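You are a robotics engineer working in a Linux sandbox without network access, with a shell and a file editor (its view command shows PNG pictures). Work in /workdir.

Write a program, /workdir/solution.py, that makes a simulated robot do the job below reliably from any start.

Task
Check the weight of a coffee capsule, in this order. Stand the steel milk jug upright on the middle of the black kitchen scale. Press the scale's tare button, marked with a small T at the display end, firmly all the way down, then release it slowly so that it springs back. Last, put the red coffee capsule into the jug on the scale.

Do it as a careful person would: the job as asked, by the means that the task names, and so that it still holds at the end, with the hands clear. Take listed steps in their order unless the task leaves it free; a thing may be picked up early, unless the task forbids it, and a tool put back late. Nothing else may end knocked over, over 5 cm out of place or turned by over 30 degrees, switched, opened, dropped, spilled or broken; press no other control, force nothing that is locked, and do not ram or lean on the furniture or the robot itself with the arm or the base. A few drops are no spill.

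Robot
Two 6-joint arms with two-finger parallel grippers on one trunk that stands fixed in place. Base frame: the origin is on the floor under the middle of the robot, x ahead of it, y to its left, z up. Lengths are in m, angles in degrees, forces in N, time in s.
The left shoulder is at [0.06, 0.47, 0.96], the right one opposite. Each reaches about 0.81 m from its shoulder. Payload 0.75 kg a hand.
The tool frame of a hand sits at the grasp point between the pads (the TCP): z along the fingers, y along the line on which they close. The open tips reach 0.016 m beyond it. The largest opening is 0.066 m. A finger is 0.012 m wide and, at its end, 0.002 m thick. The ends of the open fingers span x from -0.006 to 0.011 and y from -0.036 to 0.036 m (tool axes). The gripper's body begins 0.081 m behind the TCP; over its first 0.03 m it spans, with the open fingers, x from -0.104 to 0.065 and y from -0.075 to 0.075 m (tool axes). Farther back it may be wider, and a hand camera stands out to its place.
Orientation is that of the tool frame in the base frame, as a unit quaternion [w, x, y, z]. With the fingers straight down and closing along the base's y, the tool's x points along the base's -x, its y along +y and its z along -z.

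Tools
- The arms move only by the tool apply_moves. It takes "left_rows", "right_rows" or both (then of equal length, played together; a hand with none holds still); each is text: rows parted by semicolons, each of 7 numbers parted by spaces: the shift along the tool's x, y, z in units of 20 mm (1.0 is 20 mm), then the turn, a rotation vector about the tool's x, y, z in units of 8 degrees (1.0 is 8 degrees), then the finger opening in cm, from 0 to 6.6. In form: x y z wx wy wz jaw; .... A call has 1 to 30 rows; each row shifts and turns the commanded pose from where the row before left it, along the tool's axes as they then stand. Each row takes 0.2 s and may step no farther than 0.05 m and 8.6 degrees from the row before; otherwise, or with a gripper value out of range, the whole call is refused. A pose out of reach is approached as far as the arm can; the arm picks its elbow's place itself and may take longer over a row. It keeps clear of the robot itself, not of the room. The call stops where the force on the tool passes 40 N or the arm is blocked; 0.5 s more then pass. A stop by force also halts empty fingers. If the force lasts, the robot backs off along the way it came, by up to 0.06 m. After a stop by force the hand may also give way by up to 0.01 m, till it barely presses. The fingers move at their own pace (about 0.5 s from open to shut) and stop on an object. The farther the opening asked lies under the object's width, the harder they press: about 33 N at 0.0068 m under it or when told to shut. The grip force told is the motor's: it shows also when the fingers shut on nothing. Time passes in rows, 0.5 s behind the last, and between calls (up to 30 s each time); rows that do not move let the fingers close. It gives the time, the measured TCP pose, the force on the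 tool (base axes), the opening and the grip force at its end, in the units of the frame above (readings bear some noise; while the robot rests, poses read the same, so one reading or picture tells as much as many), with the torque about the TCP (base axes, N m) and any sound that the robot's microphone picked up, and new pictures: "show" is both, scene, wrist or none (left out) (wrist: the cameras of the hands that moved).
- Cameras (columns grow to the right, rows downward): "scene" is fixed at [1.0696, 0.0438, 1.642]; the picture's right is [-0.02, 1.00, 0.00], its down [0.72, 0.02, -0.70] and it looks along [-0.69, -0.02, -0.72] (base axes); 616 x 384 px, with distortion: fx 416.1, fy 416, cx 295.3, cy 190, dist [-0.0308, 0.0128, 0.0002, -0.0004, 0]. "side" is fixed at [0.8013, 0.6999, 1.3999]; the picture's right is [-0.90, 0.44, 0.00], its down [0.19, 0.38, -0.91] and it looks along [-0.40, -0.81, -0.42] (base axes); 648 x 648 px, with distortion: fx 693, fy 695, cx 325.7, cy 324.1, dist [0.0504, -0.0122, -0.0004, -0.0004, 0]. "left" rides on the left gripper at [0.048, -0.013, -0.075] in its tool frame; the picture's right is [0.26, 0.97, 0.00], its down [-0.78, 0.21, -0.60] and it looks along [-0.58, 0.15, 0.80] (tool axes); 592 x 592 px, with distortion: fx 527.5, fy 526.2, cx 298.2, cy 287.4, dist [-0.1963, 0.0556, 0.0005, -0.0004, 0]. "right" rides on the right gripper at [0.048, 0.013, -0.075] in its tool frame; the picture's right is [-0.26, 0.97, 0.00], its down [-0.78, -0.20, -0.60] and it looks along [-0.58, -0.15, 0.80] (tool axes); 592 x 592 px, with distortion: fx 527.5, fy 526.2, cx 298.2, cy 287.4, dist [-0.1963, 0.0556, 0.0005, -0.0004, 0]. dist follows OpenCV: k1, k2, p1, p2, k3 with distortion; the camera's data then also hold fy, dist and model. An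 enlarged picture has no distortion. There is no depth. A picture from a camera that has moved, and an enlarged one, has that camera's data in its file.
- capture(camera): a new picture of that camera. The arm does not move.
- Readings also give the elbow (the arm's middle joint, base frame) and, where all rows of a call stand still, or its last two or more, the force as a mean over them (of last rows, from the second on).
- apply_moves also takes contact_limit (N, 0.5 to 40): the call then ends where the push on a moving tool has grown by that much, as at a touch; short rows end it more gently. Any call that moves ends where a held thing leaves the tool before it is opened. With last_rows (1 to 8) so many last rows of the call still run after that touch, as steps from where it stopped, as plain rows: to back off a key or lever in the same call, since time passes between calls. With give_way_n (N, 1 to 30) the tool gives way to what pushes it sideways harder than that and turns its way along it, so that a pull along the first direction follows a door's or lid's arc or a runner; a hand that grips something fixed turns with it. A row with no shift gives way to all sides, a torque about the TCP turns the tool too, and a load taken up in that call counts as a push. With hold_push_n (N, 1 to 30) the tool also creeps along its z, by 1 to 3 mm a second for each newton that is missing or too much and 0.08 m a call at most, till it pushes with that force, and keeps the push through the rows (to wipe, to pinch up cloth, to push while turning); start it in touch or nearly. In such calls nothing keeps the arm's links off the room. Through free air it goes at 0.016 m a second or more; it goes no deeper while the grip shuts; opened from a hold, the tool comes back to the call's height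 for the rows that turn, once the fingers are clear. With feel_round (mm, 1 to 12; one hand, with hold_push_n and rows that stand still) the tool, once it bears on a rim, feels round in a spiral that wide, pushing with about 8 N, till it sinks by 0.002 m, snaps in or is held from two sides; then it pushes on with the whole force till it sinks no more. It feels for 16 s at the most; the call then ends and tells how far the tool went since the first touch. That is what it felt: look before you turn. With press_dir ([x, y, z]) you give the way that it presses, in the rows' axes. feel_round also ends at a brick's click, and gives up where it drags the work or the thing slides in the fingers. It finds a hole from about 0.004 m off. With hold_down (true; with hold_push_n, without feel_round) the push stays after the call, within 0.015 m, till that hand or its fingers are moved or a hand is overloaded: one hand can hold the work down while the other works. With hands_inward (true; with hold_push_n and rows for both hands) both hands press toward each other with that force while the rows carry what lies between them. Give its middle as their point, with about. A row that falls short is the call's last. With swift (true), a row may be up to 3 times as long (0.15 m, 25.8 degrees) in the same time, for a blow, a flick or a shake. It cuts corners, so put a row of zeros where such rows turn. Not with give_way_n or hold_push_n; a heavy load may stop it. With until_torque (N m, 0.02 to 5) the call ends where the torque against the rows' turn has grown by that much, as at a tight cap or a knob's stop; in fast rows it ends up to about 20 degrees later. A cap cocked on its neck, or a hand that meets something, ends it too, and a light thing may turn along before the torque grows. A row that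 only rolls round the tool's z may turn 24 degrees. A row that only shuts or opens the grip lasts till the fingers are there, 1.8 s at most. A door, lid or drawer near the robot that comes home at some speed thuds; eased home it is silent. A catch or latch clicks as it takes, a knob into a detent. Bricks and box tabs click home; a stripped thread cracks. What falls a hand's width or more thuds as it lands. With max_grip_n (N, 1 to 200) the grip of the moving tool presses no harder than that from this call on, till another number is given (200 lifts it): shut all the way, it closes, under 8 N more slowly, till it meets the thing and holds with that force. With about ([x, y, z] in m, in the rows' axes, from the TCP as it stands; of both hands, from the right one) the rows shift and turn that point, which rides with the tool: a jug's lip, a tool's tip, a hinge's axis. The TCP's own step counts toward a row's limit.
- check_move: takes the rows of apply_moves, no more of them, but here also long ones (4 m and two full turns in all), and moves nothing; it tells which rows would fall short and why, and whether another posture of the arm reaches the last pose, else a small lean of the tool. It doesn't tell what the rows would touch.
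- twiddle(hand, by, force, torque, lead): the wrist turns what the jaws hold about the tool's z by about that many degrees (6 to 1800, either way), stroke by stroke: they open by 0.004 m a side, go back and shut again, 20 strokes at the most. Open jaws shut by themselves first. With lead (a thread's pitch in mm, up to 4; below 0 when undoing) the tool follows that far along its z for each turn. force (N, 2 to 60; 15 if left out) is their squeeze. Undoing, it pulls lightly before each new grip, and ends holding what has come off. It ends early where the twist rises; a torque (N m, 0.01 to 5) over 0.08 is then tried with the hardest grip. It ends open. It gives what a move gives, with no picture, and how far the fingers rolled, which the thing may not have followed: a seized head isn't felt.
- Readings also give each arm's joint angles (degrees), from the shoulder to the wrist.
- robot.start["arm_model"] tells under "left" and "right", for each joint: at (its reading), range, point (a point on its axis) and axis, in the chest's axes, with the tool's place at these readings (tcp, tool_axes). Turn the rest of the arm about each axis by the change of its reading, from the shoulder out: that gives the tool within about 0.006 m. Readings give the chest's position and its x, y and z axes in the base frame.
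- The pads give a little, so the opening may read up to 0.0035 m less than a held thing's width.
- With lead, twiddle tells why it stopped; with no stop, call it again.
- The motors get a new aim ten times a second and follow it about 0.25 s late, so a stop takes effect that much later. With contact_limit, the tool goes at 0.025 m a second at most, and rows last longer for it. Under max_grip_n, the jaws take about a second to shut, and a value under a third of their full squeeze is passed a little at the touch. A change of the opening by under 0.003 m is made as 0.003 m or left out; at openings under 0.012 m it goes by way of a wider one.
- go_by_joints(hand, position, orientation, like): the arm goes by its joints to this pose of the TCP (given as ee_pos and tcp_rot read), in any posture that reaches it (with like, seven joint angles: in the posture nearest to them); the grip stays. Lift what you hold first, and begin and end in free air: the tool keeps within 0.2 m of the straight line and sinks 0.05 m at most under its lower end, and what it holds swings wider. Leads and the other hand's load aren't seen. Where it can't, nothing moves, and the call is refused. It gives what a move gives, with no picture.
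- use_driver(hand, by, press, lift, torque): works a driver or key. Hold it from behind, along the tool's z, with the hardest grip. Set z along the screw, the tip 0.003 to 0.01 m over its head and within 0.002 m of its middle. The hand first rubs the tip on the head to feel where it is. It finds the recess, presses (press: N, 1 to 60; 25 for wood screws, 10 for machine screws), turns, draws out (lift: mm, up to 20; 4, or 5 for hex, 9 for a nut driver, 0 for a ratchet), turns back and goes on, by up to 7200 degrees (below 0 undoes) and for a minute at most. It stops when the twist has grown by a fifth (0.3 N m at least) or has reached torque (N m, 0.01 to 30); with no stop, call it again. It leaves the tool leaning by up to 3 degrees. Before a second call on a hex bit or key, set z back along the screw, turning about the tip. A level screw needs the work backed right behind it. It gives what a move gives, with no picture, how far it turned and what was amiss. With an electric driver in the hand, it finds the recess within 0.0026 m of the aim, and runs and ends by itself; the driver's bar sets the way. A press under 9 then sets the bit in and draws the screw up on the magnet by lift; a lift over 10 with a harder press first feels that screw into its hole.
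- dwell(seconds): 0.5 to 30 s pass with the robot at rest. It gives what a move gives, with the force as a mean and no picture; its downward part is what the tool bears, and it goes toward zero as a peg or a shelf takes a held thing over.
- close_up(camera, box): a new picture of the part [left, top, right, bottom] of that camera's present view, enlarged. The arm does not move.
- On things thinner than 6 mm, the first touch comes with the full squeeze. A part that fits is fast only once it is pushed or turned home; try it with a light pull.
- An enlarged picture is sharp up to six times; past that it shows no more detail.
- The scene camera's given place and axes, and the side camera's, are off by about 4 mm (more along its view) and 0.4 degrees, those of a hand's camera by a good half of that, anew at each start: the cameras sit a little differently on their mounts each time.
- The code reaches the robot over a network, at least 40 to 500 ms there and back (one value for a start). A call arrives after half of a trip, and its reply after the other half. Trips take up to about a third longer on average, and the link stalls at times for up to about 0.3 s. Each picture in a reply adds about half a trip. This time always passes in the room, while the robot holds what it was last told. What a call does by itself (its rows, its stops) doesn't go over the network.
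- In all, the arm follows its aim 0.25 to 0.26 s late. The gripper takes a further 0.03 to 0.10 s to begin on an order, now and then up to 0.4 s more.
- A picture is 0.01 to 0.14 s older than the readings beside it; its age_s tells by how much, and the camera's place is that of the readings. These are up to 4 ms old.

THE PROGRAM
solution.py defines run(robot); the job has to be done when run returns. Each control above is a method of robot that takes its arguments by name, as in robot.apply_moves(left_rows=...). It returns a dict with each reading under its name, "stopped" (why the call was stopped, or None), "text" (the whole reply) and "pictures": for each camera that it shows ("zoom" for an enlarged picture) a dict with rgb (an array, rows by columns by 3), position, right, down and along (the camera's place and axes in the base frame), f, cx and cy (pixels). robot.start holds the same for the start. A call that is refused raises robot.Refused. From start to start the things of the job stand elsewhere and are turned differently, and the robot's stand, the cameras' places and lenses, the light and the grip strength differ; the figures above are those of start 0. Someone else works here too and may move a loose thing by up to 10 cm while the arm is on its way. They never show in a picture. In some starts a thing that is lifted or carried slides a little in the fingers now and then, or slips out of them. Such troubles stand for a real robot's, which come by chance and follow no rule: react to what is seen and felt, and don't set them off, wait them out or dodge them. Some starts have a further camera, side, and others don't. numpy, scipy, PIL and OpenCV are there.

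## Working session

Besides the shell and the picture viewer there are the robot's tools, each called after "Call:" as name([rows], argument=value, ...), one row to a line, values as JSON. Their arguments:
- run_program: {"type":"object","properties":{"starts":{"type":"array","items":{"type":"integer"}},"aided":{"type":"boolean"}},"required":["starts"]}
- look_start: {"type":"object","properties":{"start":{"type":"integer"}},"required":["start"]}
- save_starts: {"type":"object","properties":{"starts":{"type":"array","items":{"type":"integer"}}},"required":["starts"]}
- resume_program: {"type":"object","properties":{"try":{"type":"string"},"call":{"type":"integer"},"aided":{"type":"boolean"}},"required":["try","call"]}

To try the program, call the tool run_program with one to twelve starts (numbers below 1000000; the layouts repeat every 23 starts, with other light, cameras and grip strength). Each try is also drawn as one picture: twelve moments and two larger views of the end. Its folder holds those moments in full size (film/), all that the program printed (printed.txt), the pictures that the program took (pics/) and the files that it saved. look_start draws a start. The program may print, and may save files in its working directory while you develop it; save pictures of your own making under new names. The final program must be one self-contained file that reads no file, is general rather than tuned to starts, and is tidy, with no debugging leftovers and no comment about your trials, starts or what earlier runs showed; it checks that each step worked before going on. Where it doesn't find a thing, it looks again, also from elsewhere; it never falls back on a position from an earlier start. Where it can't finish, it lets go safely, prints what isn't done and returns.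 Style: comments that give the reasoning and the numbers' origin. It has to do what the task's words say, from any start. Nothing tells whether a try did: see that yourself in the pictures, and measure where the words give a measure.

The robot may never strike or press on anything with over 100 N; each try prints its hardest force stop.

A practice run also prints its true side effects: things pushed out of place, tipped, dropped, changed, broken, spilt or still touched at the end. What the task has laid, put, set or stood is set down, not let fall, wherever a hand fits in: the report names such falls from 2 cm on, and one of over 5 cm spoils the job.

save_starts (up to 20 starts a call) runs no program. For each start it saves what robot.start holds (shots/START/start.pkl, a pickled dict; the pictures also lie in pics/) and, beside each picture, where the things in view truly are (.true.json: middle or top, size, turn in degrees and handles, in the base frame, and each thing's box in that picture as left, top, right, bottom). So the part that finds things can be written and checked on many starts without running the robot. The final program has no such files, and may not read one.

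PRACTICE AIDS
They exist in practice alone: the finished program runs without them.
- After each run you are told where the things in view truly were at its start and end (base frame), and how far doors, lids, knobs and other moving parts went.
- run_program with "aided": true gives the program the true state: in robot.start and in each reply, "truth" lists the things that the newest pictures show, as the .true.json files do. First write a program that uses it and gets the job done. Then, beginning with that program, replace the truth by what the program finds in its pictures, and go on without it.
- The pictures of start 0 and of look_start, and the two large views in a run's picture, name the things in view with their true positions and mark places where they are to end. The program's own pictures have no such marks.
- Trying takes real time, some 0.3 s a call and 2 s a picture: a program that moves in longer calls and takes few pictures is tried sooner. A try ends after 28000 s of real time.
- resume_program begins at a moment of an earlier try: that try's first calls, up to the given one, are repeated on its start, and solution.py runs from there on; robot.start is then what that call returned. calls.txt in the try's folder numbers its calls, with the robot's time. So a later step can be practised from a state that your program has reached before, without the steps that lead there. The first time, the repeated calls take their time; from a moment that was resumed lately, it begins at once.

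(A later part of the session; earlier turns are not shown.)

View /tmp/a.png

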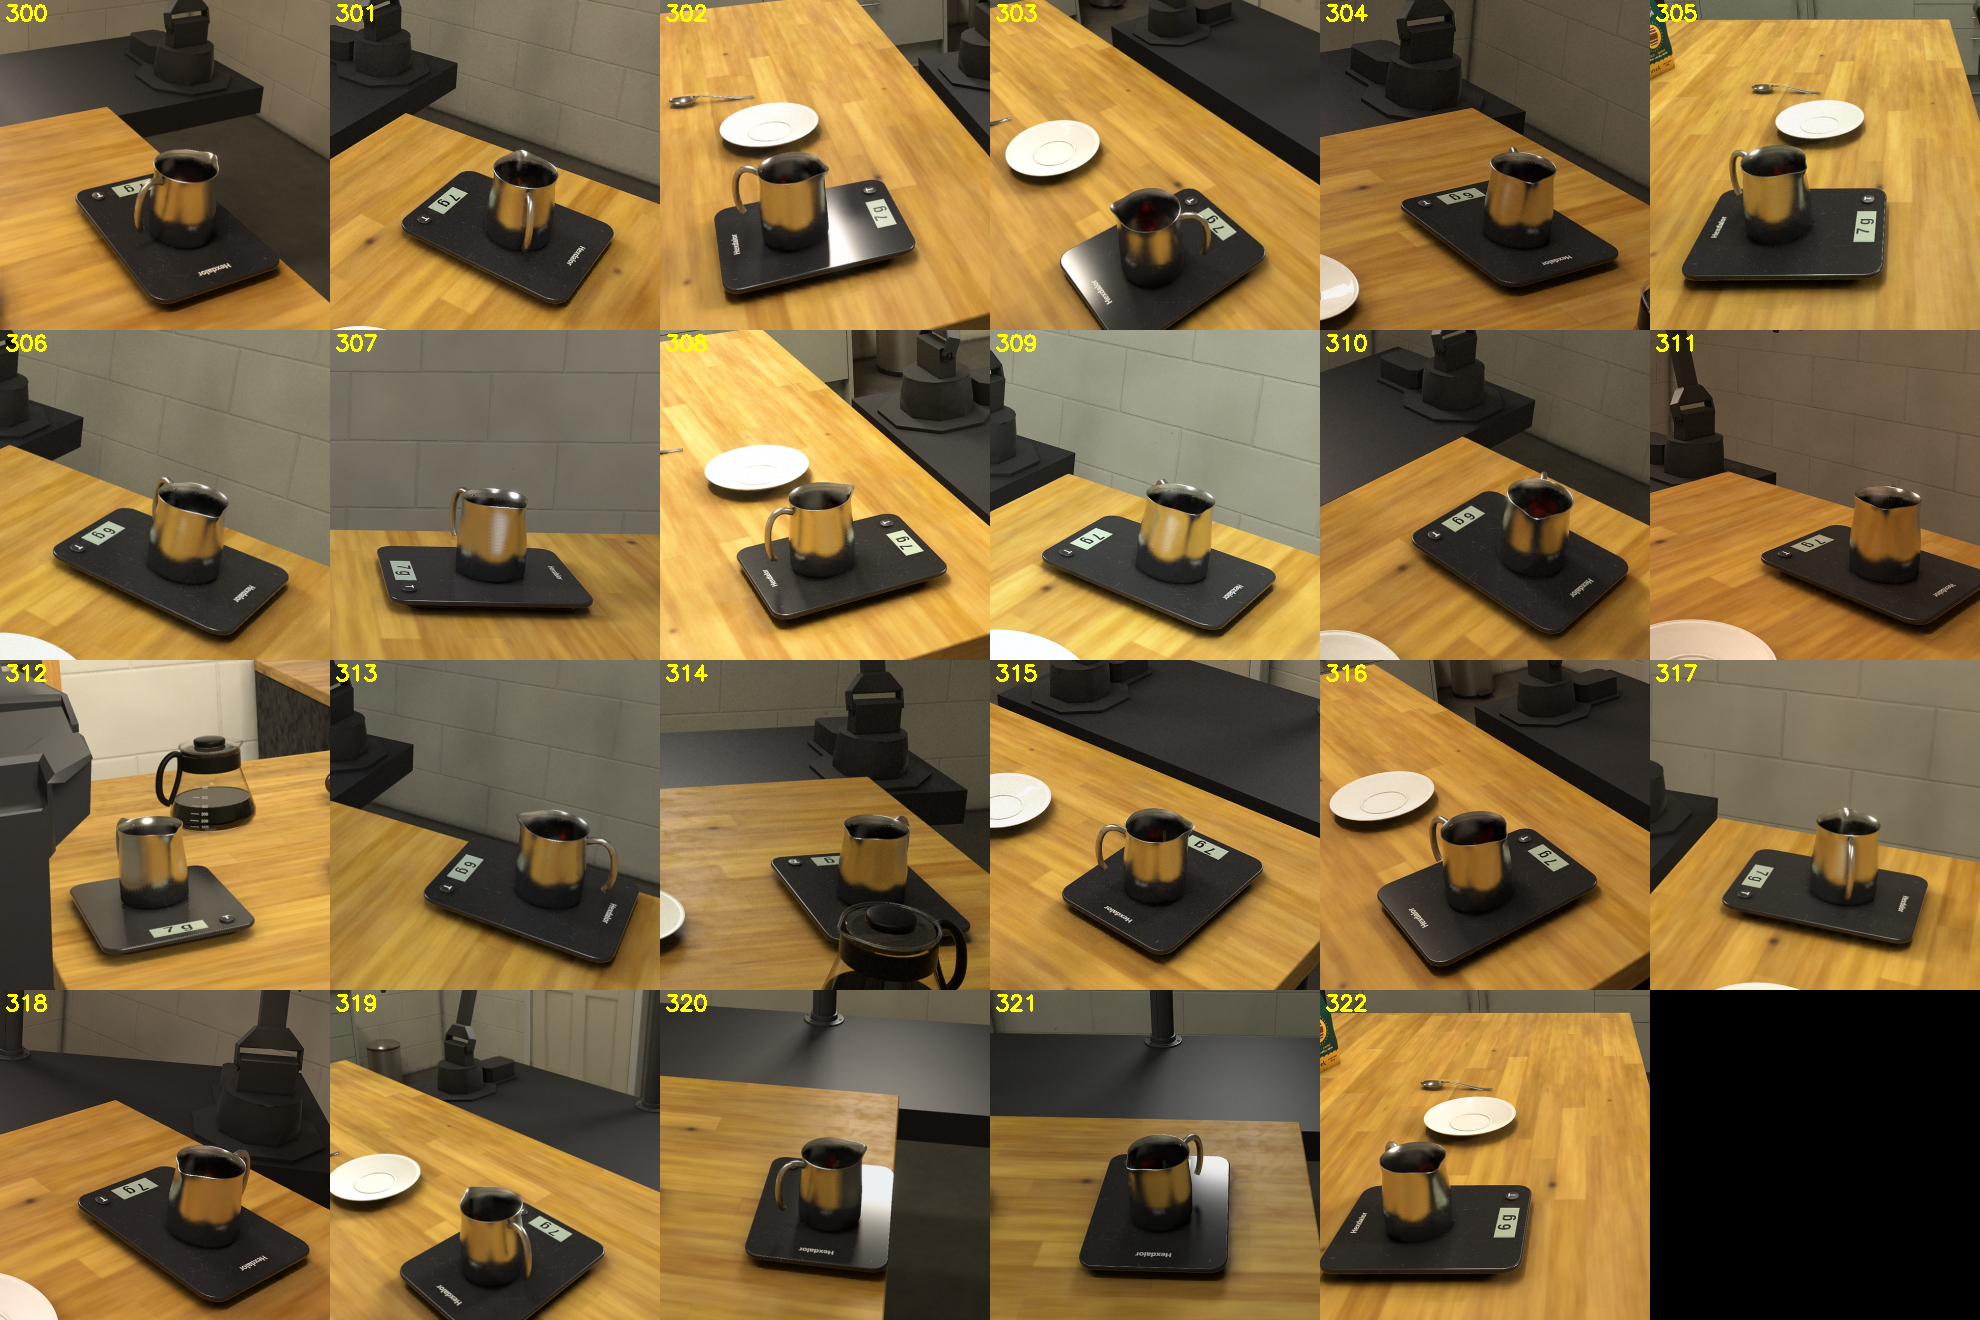

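```bash
cd /workdir; python3 - <<'E'
import glob,cv2,numpy as np
def tile(f,label):
    im=cv2.imread(f); k=380/max(im.shape[:2]); im=cv2.resize(im,None,fx=k,fy=k,interpolation=cv2.INTER_AREA); W=np.zeros((380,380,3),np.uint8); W[:im.shape[0],:im.shape[1]]=im[:380,:380]
    cv2.putText(W,label+' '+f.split('/')[-1],(5,20),0,.6,(0,255,255),2); return W
ims=[]
for s in 313,319,320,321,322:
    ims+=[tile(f,str(s)) for f in sorted(glob.glob(f'runs/045_start{s}/pics/*_left.png'))[-2:]]
cv2.imwrite('/tmp/a.png',np.vstack([np.hstack(ims[0::2]),np.hstack(ims[1::2])]))
rows=[]
for s in 314,320,322:
    im=cv2.imread(f'runs/045_start{s}/film.png')[:600]; rows.append(im)
cv2.imwrite('/tmp/b.png',np.vstack(rows))
E
sed -n 15,32p runs/045_start320/calls.txt | tr '\n' '|'; echo; sed -n 68,84p runs/045_start314/calls.txt | tr '\n' '|'; echo; sed -n 92,108p runs/045_start322/calls.txt | tr '\n' '|'
```

```text
15 24.2 s apply_moves|16 24.4 s capture|17 25.8 s apply_moves|18 27.3 s apply_moves|19 28.2 s apply_moves|20 29.3 s apply_moves|21 31.6 s apply_moves|22 35.1 s apply_moves|23 36.0 s go_by_joints|24 37.8 s apply_moves|25 39.5 s apply_moves|26 41.0 s apply_moves|27 41.2 s close_up|28 43.0 s apply_moves|29 44.9 s apply_moves|30 46.0 s apply_moves|31 47.7 s apply_moves|32 48.8 s apply_moves|
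68 120.3 s capture|69 121.5 s apply_moves|70 123.3 s apply_moves|71 124.1 s apply_moves|72 124.9 s apply_moves|73 126.0 s apply_moves|74 128.6 s apply_moves|75 130.4 s apply_moves|76 131.7 s apply_moves|77 132.5 s go_by_joints|78 134.1 s apply_moves|79 136.6 s apply_moves|80 137.8 s apply_moves|81 137.9 s capture|82 142.1 s apply_moves|83 142.2 s capture|84 142.4 s close_up|
92 148.6 s capture|93 150.0 s apply_moves|94 150.0 s capture|95 151.2 s apply_moves|96 152.9 s apply_moves|97 153.7 s apply_moves|98 155.7 s apply_moves|99 157.8 s apply_moves|100 160.0 s apply_moves|101 160.8 s go_by_joints|102 161.6 s apply_moves|103 164.2 s apply_moves|104 165.3 s apply_moves|105 165.4 s capture|106 169.3 s apply_moves|107 169.4 s capture|108 169.5 s capture|
```

View /tmp/a.png

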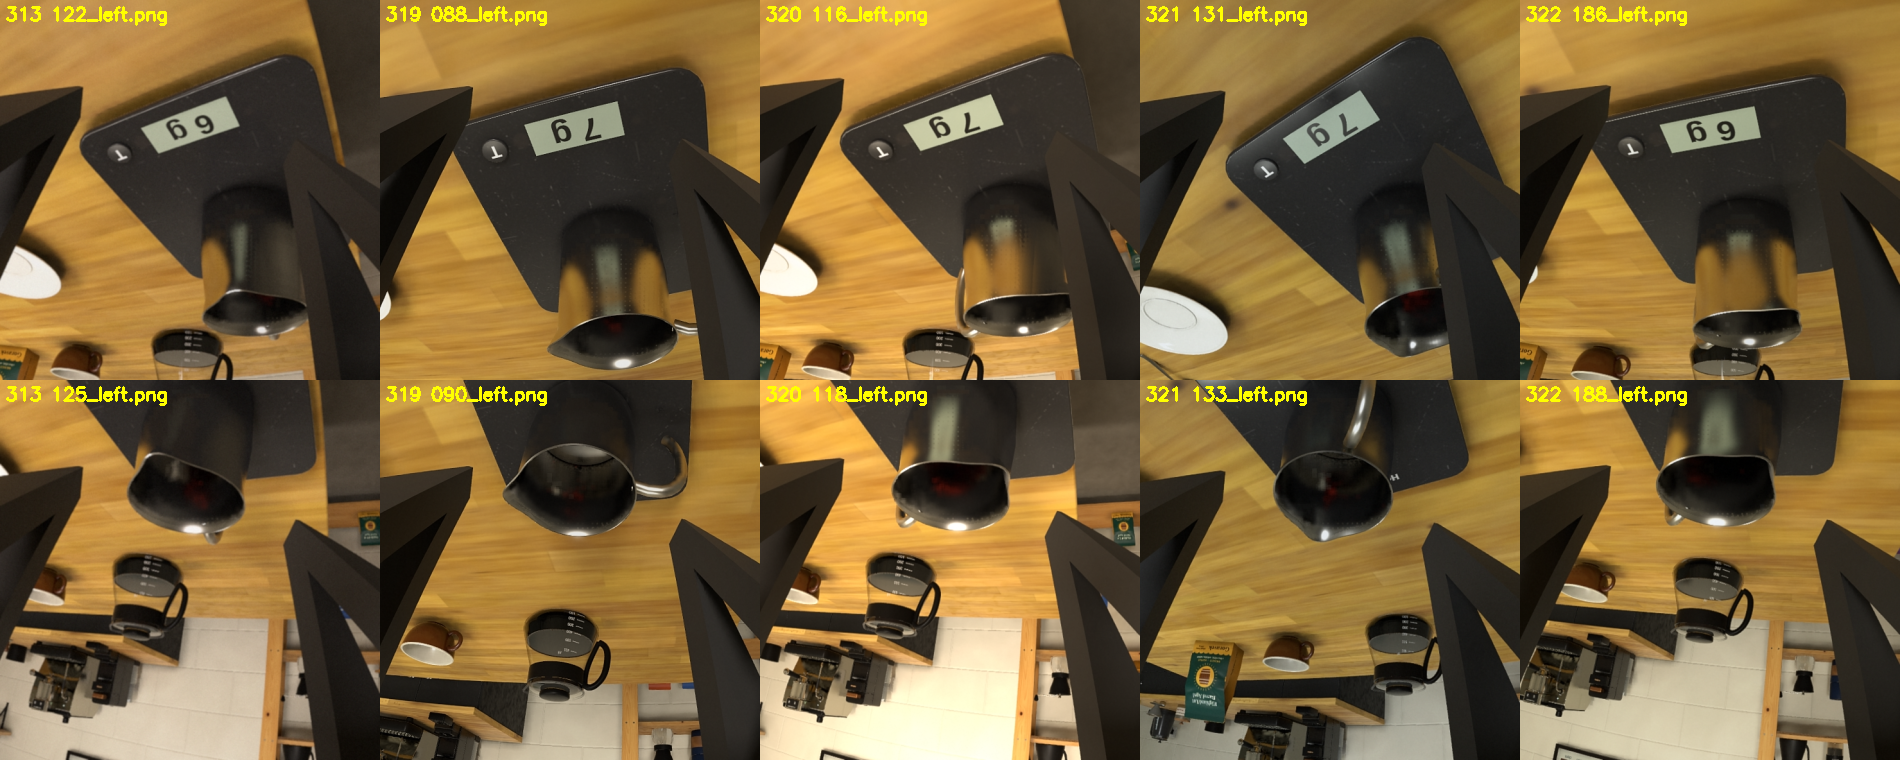

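View /tmp/b.png

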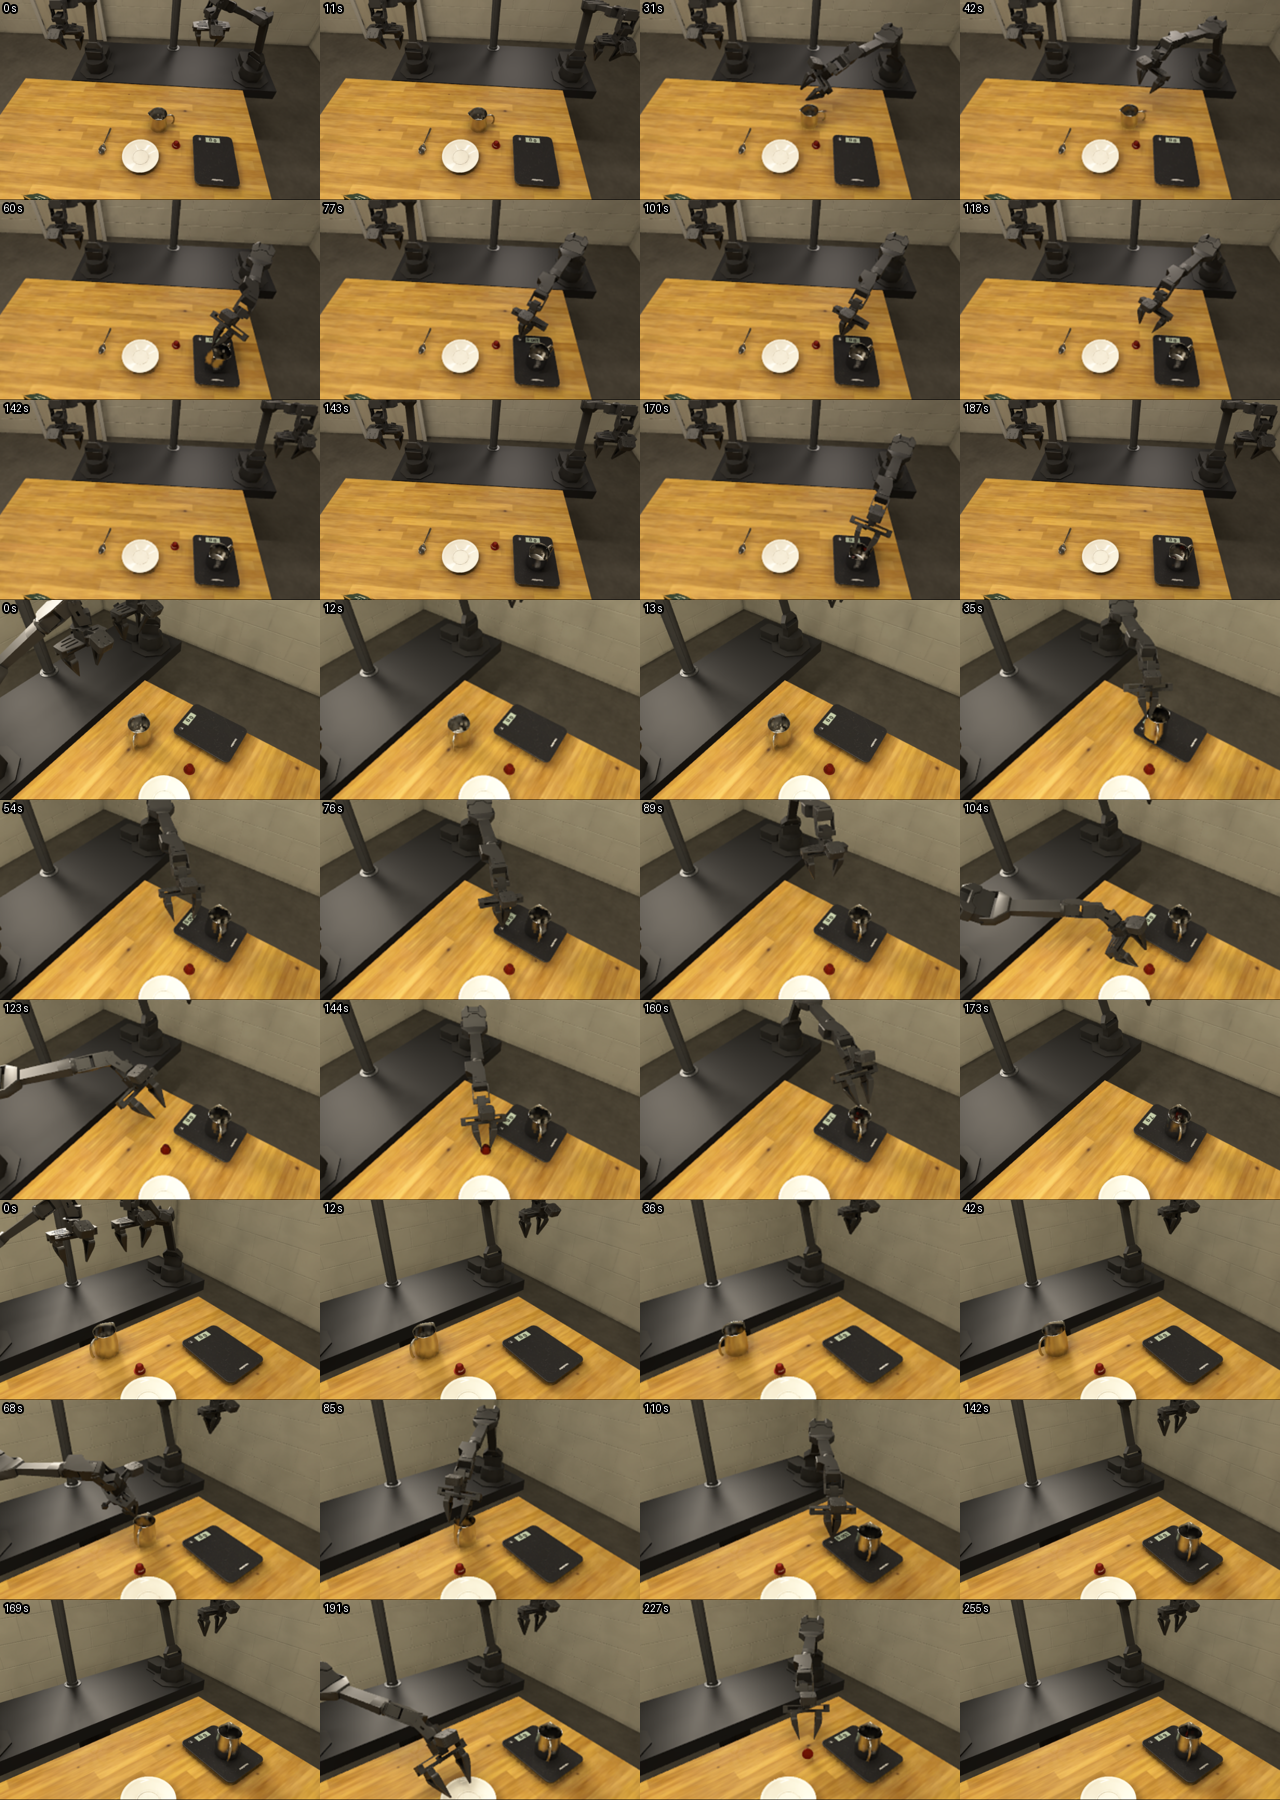

